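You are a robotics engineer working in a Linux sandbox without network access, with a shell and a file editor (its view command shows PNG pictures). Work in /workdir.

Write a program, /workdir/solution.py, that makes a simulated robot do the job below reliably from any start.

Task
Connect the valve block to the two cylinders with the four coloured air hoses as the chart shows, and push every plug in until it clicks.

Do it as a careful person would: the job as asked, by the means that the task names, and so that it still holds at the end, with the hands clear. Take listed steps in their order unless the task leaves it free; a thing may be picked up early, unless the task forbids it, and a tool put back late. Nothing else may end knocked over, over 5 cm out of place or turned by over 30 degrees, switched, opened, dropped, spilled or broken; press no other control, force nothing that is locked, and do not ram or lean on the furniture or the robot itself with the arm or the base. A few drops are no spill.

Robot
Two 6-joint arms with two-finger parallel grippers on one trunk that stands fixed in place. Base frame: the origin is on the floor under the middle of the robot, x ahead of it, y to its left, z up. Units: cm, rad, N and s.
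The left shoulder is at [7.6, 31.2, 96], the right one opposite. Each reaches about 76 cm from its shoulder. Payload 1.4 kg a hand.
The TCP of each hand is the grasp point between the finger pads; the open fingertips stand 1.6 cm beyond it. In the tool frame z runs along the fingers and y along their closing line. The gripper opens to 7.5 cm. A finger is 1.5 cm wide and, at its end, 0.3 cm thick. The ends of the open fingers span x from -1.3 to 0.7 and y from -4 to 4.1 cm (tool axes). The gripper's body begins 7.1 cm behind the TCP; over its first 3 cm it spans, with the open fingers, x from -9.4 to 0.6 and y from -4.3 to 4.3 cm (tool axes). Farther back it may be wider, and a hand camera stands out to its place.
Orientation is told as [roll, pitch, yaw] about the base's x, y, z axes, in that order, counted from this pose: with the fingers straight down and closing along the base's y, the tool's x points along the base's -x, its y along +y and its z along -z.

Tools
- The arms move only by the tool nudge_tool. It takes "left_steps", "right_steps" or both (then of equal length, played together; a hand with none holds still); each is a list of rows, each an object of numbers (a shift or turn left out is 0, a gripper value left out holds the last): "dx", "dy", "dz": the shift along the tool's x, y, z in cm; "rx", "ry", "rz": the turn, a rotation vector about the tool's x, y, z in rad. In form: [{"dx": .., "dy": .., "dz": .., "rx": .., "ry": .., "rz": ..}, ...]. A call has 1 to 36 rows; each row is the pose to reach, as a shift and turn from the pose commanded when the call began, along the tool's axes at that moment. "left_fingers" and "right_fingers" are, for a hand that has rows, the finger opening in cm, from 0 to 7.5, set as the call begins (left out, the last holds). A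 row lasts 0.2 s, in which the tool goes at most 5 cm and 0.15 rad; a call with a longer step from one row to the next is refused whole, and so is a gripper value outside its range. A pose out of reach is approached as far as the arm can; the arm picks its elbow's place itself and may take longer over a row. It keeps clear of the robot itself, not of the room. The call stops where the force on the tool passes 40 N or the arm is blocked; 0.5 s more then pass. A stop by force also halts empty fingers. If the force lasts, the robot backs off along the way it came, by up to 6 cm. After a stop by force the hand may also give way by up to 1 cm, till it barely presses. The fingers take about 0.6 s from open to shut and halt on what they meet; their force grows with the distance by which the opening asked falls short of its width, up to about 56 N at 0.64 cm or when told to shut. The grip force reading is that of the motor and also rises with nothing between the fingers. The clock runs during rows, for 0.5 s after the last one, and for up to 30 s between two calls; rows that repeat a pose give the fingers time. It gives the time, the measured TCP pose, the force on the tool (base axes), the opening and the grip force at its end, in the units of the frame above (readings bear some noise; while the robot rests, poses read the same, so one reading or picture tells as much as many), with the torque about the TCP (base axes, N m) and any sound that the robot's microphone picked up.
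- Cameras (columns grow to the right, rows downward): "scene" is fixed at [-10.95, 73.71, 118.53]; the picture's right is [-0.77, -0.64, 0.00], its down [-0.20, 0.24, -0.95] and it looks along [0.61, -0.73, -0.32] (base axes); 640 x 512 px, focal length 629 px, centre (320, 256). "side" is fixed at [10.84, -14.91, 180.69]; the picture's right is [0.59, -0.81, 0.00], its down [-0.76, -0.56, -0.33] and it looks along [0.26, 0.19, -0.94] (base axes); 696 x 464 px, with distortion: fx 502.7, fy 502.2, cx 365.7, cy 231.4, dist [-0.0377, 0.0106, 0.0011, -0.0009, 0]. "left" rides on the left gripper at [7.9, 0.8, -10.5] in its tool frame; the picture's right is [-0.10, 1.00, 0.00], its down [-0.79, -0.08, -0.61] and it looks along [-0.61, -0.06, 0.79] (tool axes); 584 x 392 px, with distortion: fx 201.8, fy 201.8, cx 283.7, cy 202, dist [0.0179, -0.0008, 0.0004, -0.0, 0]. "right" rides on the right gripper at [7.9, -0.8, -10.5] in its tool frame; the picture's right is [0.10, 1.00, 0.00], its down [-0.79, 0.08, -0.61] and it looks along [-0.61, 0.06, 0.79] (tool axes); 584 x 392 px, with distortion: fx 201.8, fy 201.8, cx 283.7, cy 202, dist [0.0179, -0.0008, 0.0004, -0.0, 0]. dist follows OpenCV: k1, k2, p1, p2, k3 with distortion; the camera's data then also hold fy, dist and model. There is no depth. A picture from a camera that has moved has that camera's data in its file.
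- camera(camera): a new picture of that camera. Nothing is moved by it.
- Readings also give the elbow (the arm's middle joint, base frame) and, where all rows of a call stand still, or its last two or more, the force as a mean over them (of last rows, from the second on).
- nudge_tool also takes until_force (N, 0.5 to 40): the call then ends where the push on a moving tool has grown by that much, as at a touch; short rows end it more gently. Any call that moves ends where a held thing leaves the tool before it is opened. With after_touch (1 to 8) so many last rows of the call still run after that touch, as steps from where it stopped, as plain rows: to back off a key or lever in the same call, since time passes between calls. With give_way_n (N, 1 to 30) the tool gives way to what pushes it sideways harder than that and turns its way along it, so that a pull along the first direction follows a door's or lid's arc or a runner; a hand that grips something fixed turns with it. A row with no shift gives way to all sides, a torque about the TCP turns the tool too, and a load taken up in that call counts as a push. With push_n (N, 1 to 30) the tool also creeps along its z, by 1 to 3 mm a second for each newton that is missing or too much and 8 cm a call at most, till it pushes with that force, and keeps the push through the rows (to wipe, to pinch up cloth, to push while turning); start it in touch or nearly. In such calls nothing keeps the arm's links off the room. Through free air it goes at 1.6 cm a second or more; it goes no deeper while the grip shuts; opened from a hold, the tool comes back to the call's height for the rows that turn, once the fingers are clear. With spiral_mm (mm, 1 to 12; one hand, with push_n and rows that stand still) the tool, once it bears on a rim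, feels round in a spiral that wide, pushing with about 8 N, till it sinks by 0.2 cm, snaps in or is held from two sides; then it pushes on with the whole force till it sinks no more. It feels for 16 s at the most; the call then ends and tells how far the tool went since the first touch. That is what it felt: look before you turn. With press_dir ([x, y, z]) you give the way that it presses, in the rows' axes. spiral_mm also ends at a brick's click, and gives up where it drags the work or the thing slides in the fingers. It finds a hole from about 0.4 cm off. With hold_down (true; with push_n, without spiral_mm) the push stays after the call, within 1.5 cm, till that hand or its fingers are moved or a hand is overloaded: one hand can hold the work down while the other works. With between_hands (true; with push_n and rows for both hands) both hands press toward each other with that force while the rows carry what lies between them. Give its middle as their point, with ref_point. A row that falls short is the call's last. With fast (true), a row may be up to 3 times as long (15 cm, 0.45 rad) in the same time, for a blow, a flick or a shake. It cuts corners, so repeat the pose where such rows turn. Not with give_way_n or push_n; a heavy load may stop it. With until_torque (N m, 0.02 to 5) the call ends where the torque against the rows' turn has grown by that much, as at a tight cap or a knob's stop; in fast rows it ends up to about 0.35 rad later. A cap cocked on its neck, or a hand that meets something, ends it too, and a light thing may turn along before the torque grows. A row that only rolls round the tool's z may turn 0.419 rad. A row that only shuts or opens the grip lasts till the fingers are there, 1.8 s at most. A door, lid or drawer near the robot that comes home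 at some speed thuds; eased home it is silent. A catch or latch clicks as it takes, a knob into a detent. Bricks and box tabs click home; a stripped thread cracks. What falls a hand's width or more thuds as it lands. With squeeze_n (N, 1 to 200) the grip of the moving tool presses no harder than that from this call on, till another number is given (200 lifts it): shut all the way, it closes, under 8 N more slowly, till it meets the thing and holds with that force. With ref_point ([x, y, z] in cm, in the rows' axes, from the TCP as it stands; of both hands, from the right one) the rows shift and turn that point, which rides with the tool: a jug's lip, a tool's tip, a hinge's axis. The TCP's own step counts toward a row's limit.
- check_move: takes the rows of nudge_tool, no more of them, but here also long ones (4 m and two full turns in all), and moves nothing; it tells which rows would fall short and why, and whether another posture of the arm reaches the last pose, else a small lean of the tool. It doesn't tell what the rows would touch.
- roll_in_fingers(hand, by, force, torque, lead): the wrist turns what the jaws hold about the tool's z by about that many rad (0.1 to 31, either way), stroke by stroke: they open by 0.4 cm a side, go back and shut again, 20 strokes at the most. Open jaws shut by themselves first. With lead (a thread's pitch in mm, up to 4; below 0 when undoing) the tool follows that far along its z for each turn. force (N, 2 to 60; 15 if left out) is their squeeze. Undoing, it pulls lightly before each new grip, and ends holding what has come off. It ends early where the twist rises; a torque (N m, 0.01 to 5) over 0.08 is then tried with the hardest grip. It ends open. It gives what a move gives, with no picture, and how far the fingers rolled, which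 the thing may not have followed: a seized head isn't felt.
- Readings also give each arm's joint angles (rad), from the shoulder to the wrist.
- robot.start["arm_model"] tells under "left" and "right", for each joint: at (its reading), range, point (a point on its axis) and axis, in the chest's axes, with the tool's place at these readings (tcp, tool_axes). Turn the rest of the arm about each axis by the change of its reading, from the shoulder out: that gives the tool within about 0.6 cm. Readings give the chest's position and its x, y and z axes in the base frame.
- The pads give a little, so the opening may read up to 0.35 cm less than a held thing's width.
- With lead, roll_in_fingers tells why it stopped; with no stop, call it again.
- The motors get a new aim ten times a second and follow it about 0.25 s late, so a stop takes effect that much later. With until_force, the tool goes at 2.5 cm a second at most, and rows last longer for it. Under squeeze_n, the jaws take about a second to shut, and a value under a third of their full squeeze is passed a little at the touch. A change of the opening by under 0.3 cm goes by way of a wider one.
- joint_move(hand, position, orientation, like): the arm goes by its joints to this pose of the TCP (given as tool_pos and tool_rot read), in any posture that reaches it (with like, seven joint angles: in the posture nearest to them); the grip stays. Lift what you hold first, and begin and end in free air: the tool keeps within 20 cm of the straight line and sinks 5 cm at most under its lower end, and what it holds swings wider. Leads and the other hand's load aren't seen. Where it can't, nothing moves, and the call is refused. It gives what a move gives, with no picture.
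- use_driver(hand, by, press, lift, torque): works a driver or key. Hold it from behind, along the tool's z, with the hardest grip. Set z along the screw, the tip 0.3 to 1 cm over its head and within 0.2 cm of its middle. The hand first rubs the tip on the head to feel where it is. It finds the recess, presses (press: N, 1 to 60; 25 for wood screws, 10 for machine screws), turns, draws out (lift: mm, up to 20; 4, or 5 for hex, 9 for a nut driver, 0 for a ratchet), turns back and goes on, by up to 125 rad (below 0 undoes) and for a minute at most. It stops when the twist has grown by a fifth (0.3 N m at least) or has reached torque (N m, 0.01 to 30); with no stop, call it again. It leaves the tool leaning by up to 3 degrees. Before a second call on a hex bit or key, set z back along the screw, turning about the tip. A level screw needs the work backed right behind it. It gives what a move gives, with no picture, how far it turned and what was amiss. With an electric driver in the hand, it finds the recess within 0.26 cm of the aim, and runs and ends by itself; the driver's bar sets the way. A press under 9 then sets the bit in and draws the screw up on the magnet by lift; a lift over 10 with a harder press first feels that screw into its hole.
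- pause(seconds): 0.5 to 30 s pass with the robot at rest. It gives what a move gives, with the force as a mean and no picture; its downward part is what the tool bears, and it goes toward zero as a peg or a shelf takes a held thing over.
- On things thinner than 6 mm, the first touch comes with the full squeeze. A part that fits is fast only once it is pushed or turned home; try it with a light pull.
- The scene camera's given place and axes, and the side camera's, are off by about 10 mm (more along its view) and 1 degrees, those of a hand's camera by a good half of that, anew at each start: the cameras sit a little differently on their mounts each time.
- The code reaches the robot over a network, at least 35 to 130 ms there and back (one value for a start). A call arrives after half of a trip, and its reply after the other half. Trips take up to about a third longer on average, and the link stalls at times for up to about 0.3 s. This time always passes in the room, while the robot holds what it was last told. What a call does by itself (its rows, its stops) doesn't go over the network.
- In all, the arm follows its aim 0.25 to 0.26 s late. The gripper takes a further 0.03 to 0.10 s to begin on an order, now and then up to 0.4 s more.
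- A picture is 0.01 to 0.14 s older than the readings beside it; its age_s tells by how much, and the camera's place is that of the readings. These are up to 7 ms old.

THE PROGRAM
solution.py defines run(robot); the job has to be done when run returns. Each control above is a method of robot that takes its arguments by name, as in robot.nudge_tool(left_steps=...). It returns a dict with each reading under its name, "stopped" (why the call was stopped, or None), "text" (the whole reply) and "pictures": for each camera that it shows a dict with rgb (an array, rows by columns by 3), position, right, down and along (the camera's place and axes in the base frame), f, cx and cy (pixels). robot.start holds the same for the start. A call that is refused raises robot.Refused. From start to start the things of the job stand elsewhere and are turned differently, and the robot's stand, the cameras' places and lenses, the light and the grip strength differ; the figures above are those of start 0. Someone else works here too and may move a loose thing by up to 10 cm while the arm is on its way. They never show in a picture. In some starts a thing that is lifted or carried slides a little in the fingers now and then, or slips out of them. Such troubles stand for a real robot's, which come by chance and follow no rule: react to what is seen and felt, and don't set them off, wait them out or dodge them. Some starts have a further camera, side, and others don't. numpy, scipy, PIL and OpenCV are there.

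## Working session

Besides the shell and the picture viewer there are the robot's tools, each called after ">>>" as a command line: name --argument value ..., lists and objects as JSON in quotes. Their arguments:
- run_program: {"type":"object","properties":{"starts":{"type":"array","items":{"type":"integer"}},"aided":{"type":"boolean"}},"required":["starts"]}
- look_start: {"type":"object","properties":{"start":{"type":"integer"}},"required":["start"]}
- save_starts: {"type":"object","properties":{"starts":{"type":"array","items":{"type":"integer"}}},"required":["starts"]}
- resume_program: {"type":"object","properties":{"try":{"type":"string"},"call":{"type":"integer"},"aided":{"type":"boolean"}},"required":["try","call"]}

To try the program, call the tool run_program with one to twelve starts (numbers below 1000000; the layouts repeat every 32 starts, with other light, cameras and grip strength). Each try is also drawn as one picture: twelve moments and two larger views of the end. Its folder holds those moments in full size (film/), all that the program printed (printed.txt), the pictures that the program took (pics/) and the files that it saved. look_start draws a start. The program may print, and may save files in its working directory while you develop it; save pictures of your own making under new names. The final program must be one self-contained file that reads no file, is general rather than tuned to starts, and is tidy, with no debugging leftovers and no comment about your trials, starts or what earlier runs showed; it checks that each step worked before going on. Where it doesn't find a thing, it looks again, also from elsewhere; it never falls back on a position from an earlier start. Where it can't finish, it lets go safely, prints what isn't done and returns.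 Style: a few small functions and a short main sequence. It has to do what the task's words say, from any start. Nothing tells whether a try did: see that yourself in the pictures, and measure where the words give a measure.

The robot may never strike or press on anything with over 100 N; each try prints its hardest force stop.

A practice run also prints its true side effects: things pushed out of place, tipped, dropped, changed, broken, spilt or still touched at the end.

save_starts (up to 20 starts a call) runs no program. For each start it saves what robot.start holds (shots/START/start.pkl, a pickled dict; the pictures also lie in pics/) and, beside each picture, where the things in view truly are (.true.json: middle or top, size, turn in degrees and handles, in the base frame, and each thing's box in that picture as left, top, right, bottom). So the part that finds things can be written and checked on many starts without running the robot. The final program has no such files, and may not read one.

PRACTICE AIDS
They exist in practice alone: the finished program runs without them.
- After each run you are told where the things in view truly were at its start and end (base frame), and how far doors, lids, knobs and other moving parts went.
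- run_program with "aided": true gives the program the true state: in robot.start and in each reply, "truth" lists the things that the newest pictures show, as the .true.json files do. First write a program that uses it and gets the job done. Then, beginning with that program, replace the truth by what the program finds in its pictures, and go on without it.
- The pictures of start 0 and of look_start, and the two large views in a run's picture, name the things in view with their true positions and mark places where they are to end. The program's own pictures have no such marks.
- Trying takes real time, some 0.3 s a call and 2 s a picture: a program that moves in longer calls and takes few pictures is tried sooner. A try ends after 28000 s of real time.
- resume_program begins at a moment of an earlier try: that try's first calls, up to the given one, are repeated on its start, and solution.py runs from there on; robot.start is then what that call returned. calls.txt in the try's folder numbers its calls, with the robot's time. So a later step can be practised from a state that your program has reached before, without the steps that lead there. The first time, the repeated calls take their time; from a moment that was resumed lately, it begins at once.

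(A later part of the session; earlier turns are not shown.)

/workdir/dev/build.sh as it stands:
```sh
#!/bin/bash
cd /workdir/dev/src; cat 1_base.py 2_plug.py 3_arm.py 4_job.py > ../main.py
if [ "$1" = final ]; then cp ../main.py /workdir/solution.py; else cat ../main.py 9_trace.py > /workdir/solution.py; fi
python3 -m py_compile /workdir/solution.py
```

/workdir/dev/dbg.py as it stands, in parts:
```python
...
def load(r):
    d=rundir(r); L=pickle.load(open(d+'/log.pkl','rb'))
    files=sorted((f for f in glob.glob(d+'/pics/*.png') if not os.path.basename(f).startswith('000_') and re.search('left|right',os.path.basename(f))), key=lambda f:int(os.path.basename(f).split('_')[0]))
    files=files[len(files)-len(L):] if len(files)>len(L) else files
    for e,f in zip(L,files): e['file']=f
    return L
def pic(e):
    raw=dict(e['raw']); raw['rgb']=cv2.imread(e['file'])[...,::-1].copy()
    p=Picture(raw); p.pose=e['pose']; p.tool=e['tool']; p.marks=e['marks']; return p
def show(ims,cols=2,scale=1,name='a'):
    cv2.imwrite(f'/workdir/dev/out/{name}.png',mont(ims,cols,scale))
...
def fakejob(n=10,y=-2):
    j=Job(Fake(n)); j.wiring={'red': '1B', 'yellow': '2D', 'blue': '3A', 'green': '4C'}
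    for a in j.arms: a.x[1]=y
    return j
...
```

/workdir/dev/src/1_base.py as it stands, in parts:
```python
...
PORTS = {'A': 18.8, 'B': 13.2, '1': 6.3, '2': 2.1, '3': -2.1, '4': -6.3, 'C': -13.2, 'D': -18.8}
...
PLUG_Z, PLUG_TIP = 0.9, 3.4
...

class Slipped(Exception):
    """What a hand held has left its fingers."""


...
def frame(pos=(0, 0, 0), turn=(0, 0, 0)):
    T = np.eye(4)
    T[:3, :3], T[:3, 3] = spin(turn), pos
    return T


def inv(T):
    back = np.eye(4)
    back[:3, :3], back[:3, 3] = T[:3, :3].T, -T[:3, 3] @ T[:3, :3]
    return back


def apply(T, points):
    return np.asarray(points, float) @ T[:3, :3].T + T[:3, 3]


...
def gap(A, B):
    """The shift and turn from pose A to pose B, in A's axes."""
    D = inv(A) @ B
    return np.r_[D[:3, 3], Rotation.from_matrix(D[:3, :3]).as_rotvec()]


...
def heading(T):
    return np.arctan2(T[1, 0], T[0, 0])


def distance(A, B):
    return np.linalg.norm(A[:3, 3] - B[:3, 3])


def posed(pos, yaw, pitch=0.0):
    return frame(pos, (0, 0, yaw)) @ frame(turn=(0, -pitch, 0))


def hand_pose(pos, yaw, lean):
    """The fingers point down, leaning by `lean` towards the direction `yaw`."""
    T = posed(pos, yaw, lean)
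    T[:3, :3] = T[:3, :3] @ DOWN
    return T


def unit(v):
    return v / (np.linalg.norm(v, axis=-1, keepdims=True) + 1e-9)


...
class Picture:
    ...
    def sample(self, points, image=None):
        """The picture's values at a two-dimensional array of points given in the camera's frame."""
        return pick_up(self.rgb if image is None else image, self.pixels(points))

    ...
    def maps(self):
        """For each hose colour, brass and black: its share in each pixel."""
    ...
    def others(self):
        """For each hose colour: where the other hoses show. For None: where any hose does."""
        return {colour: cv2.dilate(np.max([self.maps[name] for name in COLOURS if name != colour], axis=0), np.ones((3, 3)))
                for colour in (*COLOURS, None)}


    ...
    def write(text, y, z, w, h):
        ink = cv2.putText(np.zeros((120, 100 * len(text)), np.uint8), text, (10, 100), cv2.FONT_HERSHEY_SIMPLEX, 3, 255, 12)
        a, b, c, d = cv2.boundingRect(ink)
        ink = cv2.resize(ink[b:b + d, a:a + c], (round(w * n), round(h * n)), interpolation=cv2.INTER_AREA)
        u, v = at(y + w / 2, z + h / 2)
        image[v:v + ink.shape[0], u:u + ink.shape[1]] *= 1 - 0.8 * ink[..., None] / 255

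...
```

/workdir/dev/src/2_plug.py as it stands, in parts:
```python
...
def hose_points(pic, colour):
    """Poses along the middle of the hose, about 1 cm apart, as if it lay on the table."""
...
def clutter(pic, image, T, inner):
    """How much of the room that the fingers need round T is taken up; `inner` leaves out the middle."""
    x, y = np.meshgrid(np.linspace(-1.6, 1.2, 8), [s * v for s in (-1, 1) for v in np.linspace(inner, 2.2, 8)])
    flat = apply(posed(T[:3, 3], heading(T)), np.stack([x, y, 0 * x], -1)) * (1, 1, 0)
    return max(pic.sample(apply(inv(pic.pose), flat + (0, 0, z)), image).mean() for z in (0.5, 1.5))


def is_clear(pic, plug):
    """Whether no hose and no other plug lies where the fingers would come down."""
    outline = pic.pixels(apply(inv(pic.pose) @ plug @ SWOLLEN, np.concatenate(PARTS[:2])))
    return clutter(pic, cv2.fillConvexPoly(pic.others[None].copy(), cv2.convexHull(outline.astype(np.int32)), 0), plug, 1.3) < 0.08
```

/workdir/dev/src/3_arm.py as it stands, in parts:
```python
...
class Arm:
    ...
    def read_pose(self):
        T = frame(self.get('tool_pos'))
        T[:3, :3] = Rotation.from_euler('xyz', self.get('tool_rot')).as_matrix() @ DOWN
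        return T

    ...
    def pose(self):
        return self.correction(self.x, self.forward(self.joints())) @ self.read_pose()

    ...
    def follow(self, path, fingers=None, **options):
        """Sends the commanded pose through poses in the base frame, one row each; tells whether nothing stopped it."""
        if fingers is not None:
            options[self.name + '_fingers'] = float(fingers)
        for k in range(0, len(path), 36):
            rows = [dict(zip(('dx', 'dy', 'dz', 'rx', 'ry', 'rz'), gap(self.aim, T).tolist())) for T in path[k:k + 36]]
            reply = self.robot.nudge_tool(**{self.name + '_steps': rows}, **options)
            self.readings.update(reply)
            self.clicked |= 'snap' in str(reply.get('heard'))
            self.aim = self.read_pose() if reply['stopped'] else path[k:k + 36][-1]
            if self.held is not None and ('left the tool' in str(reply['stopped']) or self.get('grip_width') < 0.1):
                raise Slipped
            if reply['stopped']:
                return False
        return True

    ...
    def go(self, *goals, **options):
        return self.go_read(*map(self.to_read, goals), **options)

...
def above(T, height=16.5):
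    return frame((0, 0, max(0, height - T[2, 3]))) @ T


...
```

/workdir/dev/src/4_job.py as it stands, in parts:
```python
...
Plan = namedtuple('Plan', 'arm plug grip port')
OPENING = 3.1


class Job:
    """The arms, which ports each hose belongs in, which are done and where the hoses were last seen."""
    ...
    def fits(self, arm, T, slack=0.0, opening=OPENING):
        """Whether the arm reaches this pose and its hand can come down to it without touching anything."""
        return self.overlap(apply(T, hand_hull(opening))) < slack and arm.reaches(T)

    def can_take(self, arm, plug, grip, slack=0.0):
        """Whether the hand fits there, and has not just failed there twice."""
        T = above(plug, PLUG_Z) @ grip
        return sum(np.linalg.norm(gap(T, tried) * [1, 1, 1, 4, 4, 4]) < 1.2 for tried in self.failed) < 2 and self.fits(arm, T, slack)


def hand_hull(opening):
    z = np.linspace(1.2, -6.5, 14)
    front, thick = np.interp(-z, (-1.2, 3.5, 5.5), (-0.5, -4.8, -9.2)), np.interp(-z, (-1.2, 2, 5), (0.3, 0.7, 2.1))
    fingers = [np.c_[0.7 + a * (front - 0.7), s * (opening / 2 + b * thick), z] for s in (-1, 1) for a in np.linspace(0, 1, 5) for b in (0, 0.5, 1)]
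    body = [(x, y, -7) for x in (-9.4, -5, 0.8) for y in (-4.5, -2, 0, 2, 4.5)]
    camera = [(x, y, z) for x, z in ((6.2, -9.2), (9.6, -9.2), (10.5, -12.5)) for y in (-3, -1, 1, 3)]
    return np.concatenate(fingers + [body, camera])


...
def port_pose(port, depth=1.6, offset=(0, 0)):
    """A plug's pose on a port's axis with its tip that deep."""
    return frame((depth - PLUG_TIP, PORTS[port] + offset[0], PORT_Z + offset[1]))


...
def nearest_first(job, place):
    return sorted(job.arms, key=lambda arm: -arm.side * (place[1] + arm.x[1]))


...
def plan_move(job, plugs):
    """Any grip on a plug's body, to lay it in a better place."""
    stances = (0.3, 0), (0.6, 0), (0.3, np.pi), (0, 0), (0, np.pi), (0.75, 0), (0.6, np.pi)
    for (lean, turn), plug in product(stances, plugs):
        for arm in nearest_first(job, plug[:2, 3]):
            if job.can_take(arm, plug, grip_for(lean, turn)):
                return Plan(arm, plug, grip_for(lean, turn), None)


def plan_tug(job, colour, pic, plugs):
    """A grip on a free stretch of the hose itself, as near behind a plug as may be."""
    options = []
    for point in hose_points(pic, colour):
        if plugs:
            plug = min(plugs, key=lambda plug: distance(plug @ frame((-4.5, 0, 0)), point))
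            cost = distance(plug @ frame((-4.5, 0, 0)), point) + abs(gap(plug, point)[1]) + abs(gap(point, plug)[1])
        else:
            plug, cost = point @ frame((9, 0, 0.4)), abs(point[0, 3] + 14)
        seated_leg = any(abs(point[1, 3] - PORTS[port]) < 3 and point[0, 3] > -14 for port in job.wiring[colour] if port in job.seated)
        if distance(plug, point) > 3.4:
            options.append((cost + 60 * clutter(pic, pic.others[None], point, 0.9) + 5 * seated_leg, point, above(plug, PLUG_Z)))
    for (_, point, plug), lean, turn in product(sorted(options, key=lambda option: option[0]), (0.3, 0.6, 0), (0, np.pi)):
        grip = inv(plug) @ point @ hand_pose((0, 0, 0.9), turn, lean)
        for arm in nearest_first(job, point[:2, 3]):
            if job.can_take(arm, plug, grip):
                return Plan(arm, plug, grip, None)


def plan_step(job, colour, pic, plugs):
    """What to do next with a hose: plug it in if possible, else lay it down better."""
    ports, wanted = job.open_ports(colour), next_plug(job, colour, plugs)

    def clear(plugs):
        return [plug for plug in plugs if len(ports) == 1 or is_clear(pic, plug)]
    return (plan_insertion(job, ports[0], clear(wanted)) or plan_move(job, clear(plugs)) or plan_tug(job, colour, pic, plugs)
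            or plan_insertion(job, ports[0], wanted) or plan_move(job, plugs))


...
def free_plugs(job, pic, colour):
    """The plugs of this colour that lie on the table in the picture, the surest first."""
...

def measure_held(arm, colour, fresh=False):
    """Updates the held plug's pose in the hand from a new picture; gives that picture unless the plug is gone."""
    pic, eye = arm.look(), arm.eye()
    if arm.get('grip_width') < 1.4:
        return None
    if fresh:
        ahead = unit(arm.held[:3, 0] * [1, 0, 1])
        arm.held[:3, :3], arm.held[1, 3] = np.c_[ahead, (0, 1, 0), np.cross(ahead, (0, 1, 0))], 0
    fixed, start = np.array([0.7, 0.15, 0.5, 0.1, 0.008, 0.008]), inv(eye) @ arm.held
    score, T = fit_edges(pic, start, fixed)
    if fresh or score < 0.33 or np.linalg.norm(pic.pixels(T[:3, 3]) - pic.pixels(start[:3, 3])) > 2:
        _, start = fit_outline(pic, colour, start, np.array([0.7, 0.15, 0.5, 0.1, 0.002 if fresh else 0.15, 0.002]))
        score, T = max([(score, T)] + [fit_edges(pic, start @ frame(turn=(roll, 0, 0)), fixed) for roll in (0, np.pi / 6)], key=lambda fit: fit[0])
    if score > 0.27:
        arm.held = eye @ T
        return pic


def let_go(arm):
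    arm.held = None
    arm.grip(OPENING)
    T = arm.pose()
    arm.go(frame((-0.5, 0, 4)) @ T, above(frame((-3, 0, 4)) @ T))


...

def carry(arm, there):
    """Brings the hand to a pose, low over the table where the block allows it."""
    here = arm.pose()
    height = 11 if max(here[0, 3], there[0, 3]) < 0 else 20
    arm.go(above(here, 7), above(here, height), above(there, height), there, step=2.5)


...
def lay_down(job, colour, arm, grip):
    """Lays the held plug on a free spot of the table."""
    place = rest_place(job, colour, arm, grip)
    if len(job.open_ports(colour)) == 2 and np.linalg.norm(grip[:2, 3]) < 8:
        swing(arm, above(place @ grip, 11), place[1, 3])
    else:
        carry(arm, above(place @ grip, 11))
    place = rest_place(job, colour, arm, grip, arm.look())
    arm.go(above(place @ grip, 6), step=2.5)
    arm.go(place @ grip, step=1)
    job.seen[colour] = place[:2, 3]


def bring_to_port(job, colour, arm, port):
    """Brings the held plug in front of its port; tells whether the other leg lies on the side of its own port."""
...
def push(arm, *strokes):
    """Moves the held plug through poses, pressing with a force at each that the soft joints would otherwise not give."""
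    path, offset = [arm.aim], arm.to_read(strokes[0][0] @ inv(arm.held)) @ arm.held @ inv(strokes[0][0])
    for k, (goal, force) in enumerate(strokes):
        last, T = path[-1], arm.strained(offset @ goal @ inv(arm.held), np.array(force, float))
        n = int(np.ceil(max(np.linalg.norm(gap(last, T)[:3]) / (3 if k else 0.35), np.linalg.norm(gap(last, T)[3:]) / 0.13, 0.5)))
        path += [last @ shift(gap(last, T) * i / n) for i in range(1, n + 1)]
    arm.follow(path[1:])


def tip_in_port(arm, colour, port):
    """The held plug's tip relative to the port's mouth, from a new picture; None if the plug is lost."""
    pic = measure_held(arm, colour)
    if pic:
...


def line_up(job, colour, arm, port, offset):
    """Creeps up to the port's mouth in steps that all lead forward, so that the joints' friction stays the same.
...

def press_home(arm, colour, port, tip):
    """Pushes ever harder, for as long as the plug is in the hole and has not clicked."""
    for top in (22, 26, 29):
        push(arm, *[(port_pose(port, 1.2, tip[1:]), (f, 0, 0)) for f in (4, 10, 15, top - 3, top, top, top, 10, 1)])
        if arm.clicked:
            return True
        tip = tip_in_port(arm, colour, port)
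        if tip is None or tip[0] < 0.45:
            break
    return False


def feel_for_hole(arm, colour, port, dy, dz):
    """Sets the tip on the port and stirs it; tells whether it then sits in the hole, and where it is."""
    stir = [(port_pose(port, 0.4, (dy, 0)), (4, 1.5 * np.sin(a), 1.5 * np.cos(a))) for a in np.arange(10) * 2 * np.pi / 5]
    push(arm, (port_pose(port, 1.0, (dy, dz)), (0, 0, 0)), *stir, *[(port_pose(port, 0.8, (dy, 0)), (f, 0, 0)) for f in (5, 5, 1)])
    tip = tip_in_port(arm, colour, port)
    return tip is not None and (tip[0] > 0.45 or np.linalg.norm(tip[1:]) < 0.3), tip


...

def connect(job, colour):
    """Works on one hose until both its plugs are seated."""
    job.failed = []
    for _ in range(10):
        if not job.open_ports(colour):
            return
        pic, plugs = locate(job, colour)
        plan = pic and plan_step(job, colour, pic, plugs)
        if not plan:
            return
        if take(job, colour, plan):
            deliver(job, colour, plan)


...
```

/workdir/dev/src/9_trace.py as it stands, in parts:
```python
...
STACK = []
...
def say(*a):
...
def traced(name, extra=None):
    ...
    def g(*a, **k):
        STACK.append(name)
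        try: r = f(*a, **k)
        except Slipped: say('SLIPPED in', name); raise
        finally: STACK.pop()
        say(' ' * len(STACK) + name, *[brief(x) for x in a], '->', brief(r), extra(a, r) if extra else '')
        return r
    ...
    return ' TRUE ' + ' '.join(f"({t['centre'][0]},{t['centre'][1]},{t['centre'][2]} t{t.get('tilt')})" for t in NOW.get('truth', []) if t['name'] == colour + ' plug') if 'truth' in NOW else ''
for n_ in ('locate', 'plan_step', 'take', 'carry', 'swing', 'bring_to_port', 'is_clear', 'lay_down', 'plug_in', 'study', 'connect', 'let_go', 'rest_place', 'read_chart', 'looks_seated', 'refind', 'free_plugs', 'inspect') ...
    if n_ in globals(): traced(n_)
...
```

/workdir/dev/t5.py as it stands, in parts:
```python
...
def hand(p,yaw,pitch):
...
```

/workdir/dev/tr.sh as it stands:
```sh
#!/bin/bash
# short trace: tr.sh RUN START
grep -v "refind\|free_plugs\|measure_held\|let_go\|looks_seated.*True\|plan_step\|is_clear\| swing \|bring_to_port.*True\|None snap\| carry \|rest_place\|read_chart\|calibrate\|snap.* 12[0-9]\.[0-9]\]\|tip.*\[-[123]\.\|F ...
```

View /workdir/dev/out/a.png

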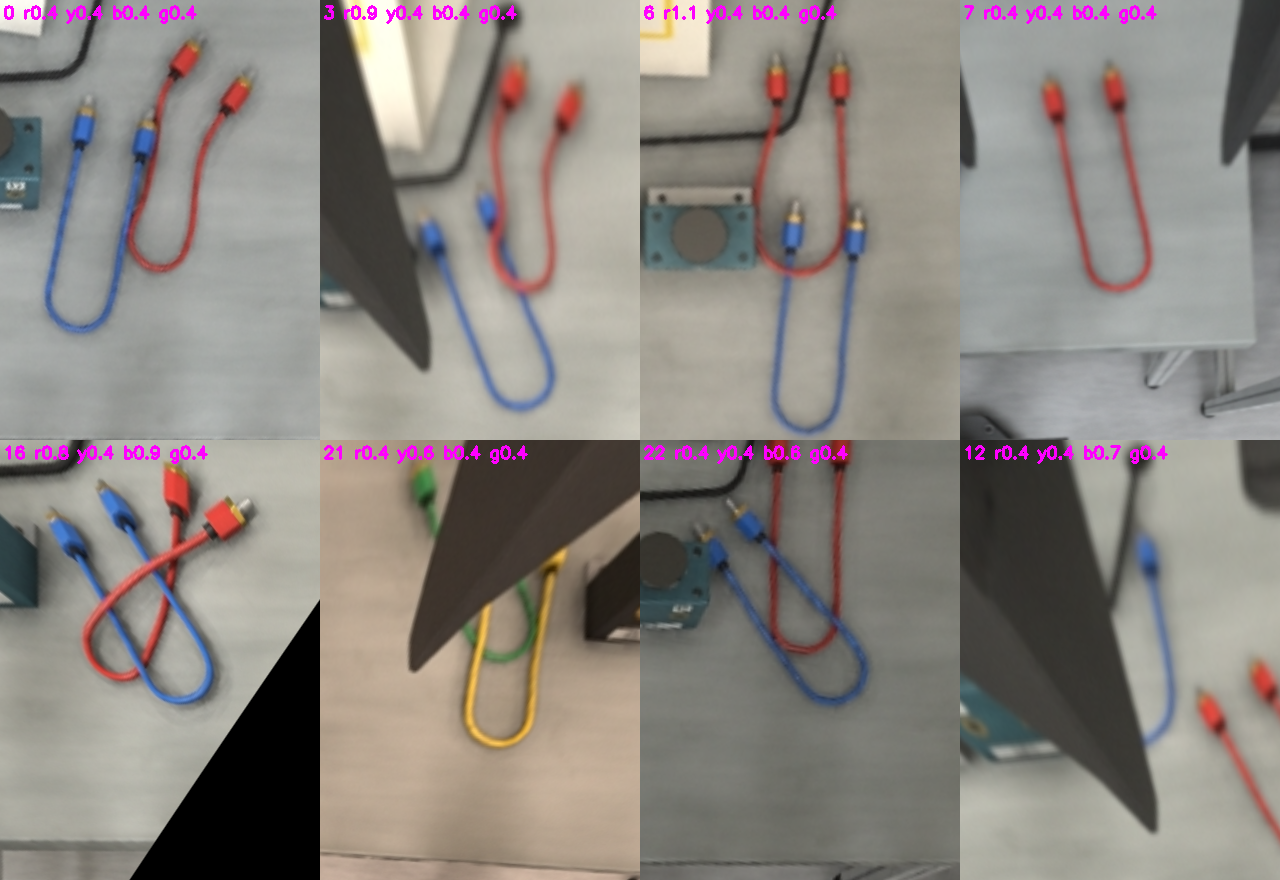

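```bash
cd /workdir/dev; cat > ed.py <<'E'
class Ed:
    def __init__(s,n): s.p='/workdir/dev/src/'+n; s.s=open(s.p).read()
    def sub(s,a,b,new):
        i=s.s.index(a); j=s.s.index(b,i+1); s.s=s.s[:i]+new+s.s[j:]
    def rep(s,a,b):
        assert a in s.s, a
        s.s=s.s.replace(a,b)
    def save(s): open(s.p,'w').write(s.s)
E
python3 - <<'E'
import sys; sys.path.insert(0,'/workdir/dev')
from ed import Ed
e=Ed('1_base.py')
e.rep('''class Slipped(Exception):
    """What a hand held has left its fingers."""''','''class Mishap(Exception):
    """What a hand holds has left its fingers, or is caught somewhere."""''')
e.save()
e=Ed('9_trace.py'); e.rep("except Slipped: say('SLIPPED in', name); raise","except Mishap:\n            if len(STACK) == 2: say('MISHAP in', name)\n            raise"); e.rep("'study',","'study', 'draw_out',"); e.save()
e=Ed('3_arm.py')
e.rep("raise Slipped","raise Mishap")
e.rep('''        self.aim = self.read_pose()
        return done
''','''        self.aim = self.read_pose()
        if not done and self.held is not None:
            raise Mishap
        return done
''')
e.save()
e=Ed('2_plug.py')
e.sub('def is_clear','    outline = ','''def covered(pic, colour, plug):
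    """How far behind the plug another hose last lies across its own, or 0."""
    x, y = np.meshgrid(np.arange(-10, -2, 0.15), np.arange(-1.4, 1.41, 0.14))
    points = apply(inv(pic.pose) @ posed((*plug[:2, 3], 0.6), heading(plug)), np.stack([x, y, 0 * x], -1))
    hidden = (pic.sample(points, pic.maps[colour]).max(0) < 0.4) & (pic.sample(points, pic.others[colour]).mean(0) > 0.15)
    return max(-x[0, hidden], default=0)


def is_clear(pic, plug):
    """Whether no hose and no other plug lies where the fingers would come down."""
''')
e.save()
e=Ed('4_job.py')
e.sub('def hand_hull','    body = ','''def hand_hull(opening):
    """Points that fill the fingers, the room between them, the gripper's body and the camera."""
    z = np.linspace(1.2, -6.5, 14)
    front, thick = np.interp(-z, (-1.2, 3.5, 5.5), (-0.5, -4.8, -9.2)), np.interp(-z, (-1.2, 2, 5), (0.3, 0.7, 2.1))
    fingers = [np.c_[0.7 + a * (front - 0.7), b * (opening / 2 + thick), z] for a in np.linspace(0, 1, 5) for b in np.linspace(-1, 1, 7)]
''')
e.rep("    stances = (0.3, 0), (0.6, 0), (0.3, np.pi), (0, 0), (0, np.pi), (0.75, 0), (0.6, np.pi)\n    for (lean, turn), plug in product(stances, plugs):",
      "    for turn, lean, plug in product(TURNS, LEANS, plugs):")
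e.rep("OPENING = 3.1\n","OPENING = 3.1\nLEANS = 0.3, 0.45, 0.6, 0.15, 0, 0.75, -0.2\nTURNS = 0, 0.4, -0.4, 0.7, -0.7, np.pi, np.pi + 0.5, np.pi - 0.5\n")
e.sub('def plan_tug','def plan_step','''def plan_tug(job, colour, pic, plugs):
    """A grip on a free stretch of the hose itself: near a plug, but behind any hose that lies across it."""
    wishes = [(plug, plug @ frame((-max(4.5, covered(pic, colour, plug) + 2.5), 0, 0))) for plug in plugs]
    options = []
    for point in hose_points(pic, colour):
        if wishes:
            plug, wish = min(wishes, key=lambda pair: distance(pair[1], point))
            cost = distance(wish, point) + abs(gap(plug, point)[1]) + abs(gap(point, plug)[1])
        else:
            plug, cost = point @ frame((13, 0, 0.4)), abs(point[0, 3] + 14)
        seated_leg = any(abs(point[1, 3] - PORTS[port]) < 3 and point[0, 3] > -14 for port in job.wiring[colour] if port in job.seated)
        if distance(plug, point) > 3.4:
            options.append((cost + 60 * clutter(pic, pic.others[None], point, 0.9) + 5 * seated_leg, point, above(plug, PLUG_Z)))
    for (_, point, plug), turn, lean in product(sorted(options, key=lambda option: option[0]), TURNS[:6], LEANS[:5]):
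        grip = inv(plug) @ point @ hand_pose((0, 0, 0.9), turn, lean)
        for arm in nearest_first(job, point[:2, 3]):
            if job.can_take(arm, plug, grip):
                return Plan(arm, plug, grip, None)


''')
e.rep("if len(ports) == 1 or is_clear(pic, plug)]","if len(ports) == 1 or is_clear(pic, plug) and not covered(pic, colour, plug)]")
e.rep('''def measure_held(''','''def unrolled(held):
    """A plug's pose in the hand without its roll, which does not matter to a port."""
    ahead = unit(held[:3, 0])
    up = unit(np.cross(ahead, (0, 1, 0)))
    T = frame(held[:3, 3])
    T[:3, :3] = np.c_[ahead, np.cross(up, ahead), up]
    return T


def measure_held(''')
e.rep('''        ahead = unit(arm.held[:3, 0] * [1, 0, 1])
        arm.held[:3, :3], arm.held[1, 3] = np.c_[ahead, (0, 1, 0), np.cross(ahead, (0, 1, 0))], 0
''','''        arm.held = unrolled(np.diag([1, 0, 1, 1]) @ arm.held)
''')
e.rep("arm.held = eye @ T\n","arm.held = unrolled(eye @ T)\n")
e.rep('''def carry(''','''def draw_out(job, plan):
    """Draws the held plug backwards along the table, from under whatever lies over it; a snag ends that early."""
    arm, plug, grip, _ = plan
    for length in (3.5, 2) if np.linalg.norm(grip[:2, 3]) < 1.5 else (9, 6, 3):
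        T = frame(-length * plug[:3, 0] * (1, 1, 0) + (0, 0, 0.8)) @ arm.pose()
        if T[0, 3] > -20 and job.fits(arm, T, 0.2):
            arm.go(T, step=0.5, until_force=18)
            return


def carry(''')
e.rep("np.linalg.norm(grip[:2, 3]) < 8:","np.linalg.norm(grip[:2, 3]) < 12 and grip[1, 1] > 0:")
e.rep('''    """Moves the held plug through poses, pressing with a force at each that the soft joints would otherwise not give."""''',
'''    """Moves the held plug through poses, each with a force to press with; tells whether nothing blocked the hand."""''')
e.rep("    arm.follow(path[1:])\n","    return arm.follow(path[1:])\n")
e.sub('def feel_for_hole','def connect','''def feel_for_hole(arm, port, dy, dz):
    """Sets the tip on the port and stirs it, pressing lightly; tells whether nothing blocked the hand."""
    stir = [(port_pose(port, 0.4, (dy, 0)), (4, 1.5 * np.sin(a), 1.5 * np.cos(a))) for a in np.arange(10) * 2 * np.pi / 5]
    return push(arm, (port_pose(port, 1.0, (dy, dz)), (0, 0, 0)), *stir, *[(port_pose(port, 0.8, (dy, 0)), (f, 0, 0)) for f in (5, 5, 1)])


def back_off(arm, colour, port):
    """Pulls the plug lightly away from the port; tells whether it came, or is fast there after all."""
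    push(arm, (port_pose(port, -3.6), (0, 0, 0)))
    tip = tip_in_port(arm, colour, port)
    fast = tip is not None and tip[0] > 1.2
    if fast:
        push(arm, (port_pose(port), (0, 0, 0)))
    return not fast


def plug_in(job, colour, arm, port):
    """Feels for the hole, then pushes the plug home; tells whether it is seated.

    A tip that meets the rim slides downwards as the wrist gives way, so it is aimed above the hole.
    """
    for dy, dz in ((0, 0.3), (0, 0.5), (0.2, 0.3), (-0.2, 0.3), (0, 0.8), (0, 0), (0.35, 0.5), (-0.35, 0.5)):
        if not line_up(job, colour, arm, port, (dy, dz)):
            break
        unblocked = feel_for_hole(arm, port, dy, dz)
        if arm.clicked or unblocked and press_home(arm, colour, port) or not back_off(arm, colour, port):
            return True
        if not unblocked:
            break
    return False


def deliver(job, colour, plan):
    """Puts the held plug into its port, or else on the table, and lets go of it."""
    arm, plug, grip, port = plan
    arm.clicked = seated = False
    try:
        draw_out(job, plan)
        seated = port and bring_to_port(job, colour, arm, port) and plug_in(job, colour, arm, port)
        if not seated:
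            lay_down(job, colour, arm, grip)
        job.failed = []
    except Mishap:
        job.failed.append(above(plug, PLUG_Z) @ grip)
        job.seen[colour] = arm.pose()[:2, 3]
    if seated or port and arm.clicked:
        job.seated.append(port)
    let_go(arm)


''')
e.sub('def press_home','def feel_for_hole','''def press_home(arm, colour, port):
    """Pushes ever harder, for as long as the plug sits in the hole; tells whether it clicked."""
    for top in (22, 26, 29):
        tip = tip_in_port(arm, colour, port)
        if tip is None or tip[0] < 0.45 and (top > 22 or np.linalg.norm(tip[1:]) > 0.3):
            break
        push(arm, *[(port_pose(port, 1.2, tip[1:]), (f, 0, 0)) for f in (4, 10, 15, top - 3, top, top, top, 10, 1)])
        if arm.clicked:
            break
    return arm.clicked


''')
e.rep("for _ in range(10):","for _ in range(16):")
e.save()
E
./build.sh; sed -i 's/\\| rest_place/\\|draw_out\\| rest_place/; s/\\|rest_place/\\|draw_out\\|rest_place/' tr.sh; cat > q.py <<'E'
from dbg import *
import time
def b(v): return None if v is None else f"{v.arm.name} plug {v.plug[:3,3]} grip at {v.grip[:3,3]} lean {np.arcsin(v.grip[0,2]):.2f} turn {np.arctan2(-v.grip[0,1],v.grip[1,1]):.2f} {v.port}"
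for run,k,colour,seated in (((22,6),39,'blue','2D'),((22,6),69,'blue','2D3'),((22,6),70,'blue','2D3'),((22,6),120,'red','2D3A'),((21,3),34,'blue','2D'),((21,16),34,'blue','2D'),((21,22),34,'blue','2D'),((21,16),71,'green','2D3A1B'),((21,3),146,'green','2D3A1B4'),((21,23),38,'yellow','')):
    L=load(run); j=fakejob(run[1]); j.seated=list(seated)
    for a in j.arms: a.x=[e for e in L[:k+1] if e['arm']==a.name][-1]['x']
    p=pic(L[k]); t=time.time(); plugs=free_plugs(j,p,colour)
    print(run,k,[(is_clear(p,T),round(covered(p,colour,T),1)) for T in plugs], b(plan_step(j,colour,p,plugs)),'%.1fs'%(time.time()-t))
E
python3 q.py
```

```text
(22, 6) 39 [(np.True_, np.float64(3.8)), (np.False_, 0)] right plug [  3.54 -25.14   0.9 ] grip at [-6.02 -0.04  0.56] lean 0.53 turn 0.42 None 0.4s
(22, 6) 69 [(np.True_, 0)] left plug [-3.29  3.7   0.9 ] grip at [-4.16 -0.06  0.55] lean 0.53 turn -0.42 None 0.3s
(22, 6) 70 [(np.False_, 0)] left plug [-3.19  2.56  0.9 ] grip at [-6.22 -0.    0.54] lean 0.29 turn 0.00 None 0.3s
(22, 6) 120 [(np.True_, 0), (np.True_, 0)] right plug [ 11.04 -27.37   0.31] grip at [-0.26 -0.11  0.7 ] lean 0.28 turn 0.40 None 0.5s
(21, 3) 34 [(np.True_, 0), (np.False_, np.float64(8.3))] right plug [  6.76 -23.02   0.9 ] grip at [-4.69 -0.02  0.48] lean 0.54 turn -0.43 None 0.3s
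(21, 16) 34 [(np.True_, np.float64(7.3)), (np.True_, np.float64(8.2))] right plug [  8.99 -30.07   0.9 ] grip at [-12.12   0.1    0.54] lean 0.30 turn 0.06 None 0.3s
(21, 22) 34 [(np.False_, 0), (np.False_, np.float64(10.0))] right plug [ 11.27 -26.6    0.9 ] grip at [-17.28   4.83   1.72] lean 0.20 turn -0.47 None 0.4s
(21, 16) 71 [(np.True_, 0), (np.True_, 0)] left plug [-4.05 44.44  0.77] grip at [-0.49  0.    0.7 ] lean 0.65 turn -0.00 4 0.6s
(21, 3) 146 [(np.True_, 0)] right plug [ -3.8  -15.21   0.56] grip at [-0.55  0.    0.7 ] lean 0.75 turn -0.00 C 0.2s
(21, 23) 38 [(np.True_, 0), (np.True_, 0)] left plug [12.25 18.66  0.92] grip at [-6.62  8.36  0.61] lean 0.04 turn -1.47 None 0.5s
```

```bash
cd /workdir/dev; python3 - <<'E'
from ed import Ed
e=Ed('4_job.py')
e.sub('    options = []\n    for point in hose_points','def plan_step','''    options = []
    for point in hose_points(pic, colour):
        cost, ahead = abs(point[0, 3] + 14), 13
        if wishes:
            plug, wish = min(wishes, key=lambda pair: distance(pair[1], point))
            point = point @ frame(turn=(0, 0, np.pi * (gap(point, plug)[0] < 0)))
            cost, ahead = distance(wish, point) + abs(gap(plug, point)[1]) + abs(gap(point, plug)[1]), distance(plug, point)
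        seated_leg = any(abs(point[1, 3] - PORTS[port]) < 3 and point[0, 3] > -14 for port in job.wiring[colour] if port in job.seated)
        cost += 60 * clutter(pic, pic.others[None], point, 0.9) + 5 * seated_leg
        options += [(cost + 5 * abs(turn), point @ frame((ahead, 0, 0.4)), ahead, turn) for turn in TURNS[:6] if ahead > 3.4]
    for (_, plug, ahead, turn), lean in product(sorted(options, key=lambda option: option[0]), LEANS[:5]):
        grip = hand_pose((-ahead, 0, 0.5), turn, lean)
        for arm in nearest_first(job, plug[:2, 3]):
            if job.can_take(arm, plug, grip):
                return Plan(arm, plug, grip, None)


''')
e.save()
E
./build.sh; cat >> q.py <<'E'
L=load((21,22)); p=pic(L[34]); M=load((22,6))
show([img(L[34]),(np.dstack([p.maps['blue'],p.maps['green']+p.maps['yellow'],p.maps['red']]).clip(0,1)*255).astype(np.uint8)[::-1,::-1]],2,1.3)
E
python3 q.py | cut -c1-170 | sed 's/np.float64//g; s/np.//g'
```

```text
(22, 6) 39 [(True_, (3.8)), (False_, 0)] right plug [  2.99 -31.34   0.9 ] grip at [-4.47  0.    0.5 ] lean 0.30 turn -0.00 None 0.4s
(22, 6) 69 [(True_, 0)] left plug [-3.28  3.55  0.9 ] grip at [-5.15  0.    0.5 ] lean 0.45 turn -0.00 None 0.4s
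(22, 6) 70 [(False_, 0)] left plug [-3.18  2.57  0.9 ] grip at [-6.23  0.    0.5 ] lean 0.30 turn -0.00 None 0.4s
(22, 6) 120 [(True_, 0), (True_, 0)] right plug [ 11.04 -27.37   0.31] grip at [-0.26 -0.11  0.7 ] lean 0.28 turn 0.40 None 0.7s
(21, 3) 34 [(True_, 0), (False_, (8.3))] right plug [  9.18 -28.78   0.9 ] grip at [-10.52   0.     0.5 ] lean 0.30 turn -0.00 None 0.5s
(21, 16) 34 [(True_, (7.3)), (True_, (8.2))] right plug [  8.52 -29.36   0.9 ] grip at [-12.13   0.     0.5 ] lean 0.30 turn -0.00 None 0.4s
(21, 22) 34 [(False_, 0), (False_, (10.0))] right plug [ 13.4  -29.54   0.9 ] grip at [-18.02   0.     0.5 ] lean 0.30 turn -0.00 None 0.5s
(21, 16) 71 [(True_, 0), (True_, 0)] left plug [-4.05 44.44  0.77] grip at [-0.49  0.    0.7 ] lean 0.65 turn -0.00 4 0.8s
(21, 3) 146 [(True_, 0)] right plug [ -3.8  -15.21   0.56] grip at [-0.55  0.    0.7 ] lean 0.75 turn -0.00 C 0.2s
(21, 23) 38 [(True_, 0), (True_, 0)] left plug [ 7.29 15.26  0.9 ] grip at [-10.68   0.     0.5 ] lean 0.60 turn -0.00 None 0.7s
```

View /workdir/dev/out/a.png

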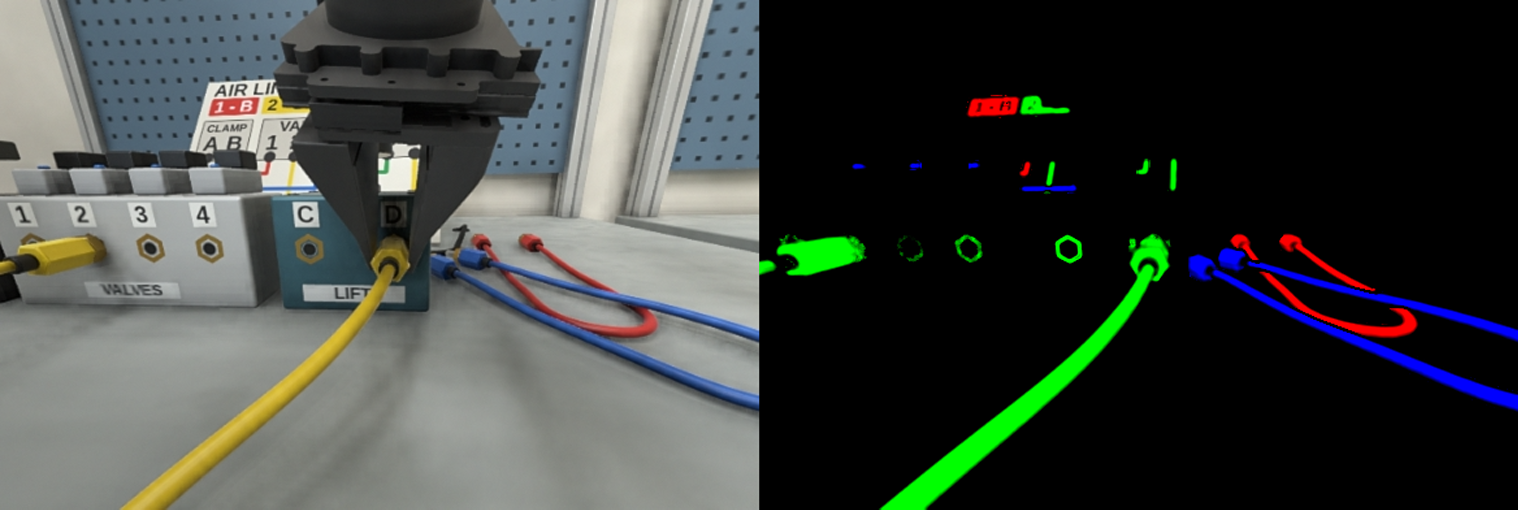

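```bash
cd /workdir; wc -l dev/src/*.py solution.py; cat dev/build.sh; ls
```

```text
   286 dev/src/1_base.py
   176 dev/src/2_plug.py
   224 dev/src/3_arm.py
   509 dev/src/4_job.py
    82 dev/src/9_trace.py
  1277 solution.py
  2554 total
#!/bin/bash
cd /workdir/dev/src; cat 1_base.py 2_plug.py 3_arm.py 4_job.py > ../main.py
if [ "$1" = final ]; then cp ../main.py /workdir/solution.py; else cat ../main.py 9_trace.py > /workdir/solution.py; fi
python3 -m py_compile /workdir/solution.py
__pycache__
dev
pics
runs
shots
solution.py
start0
```

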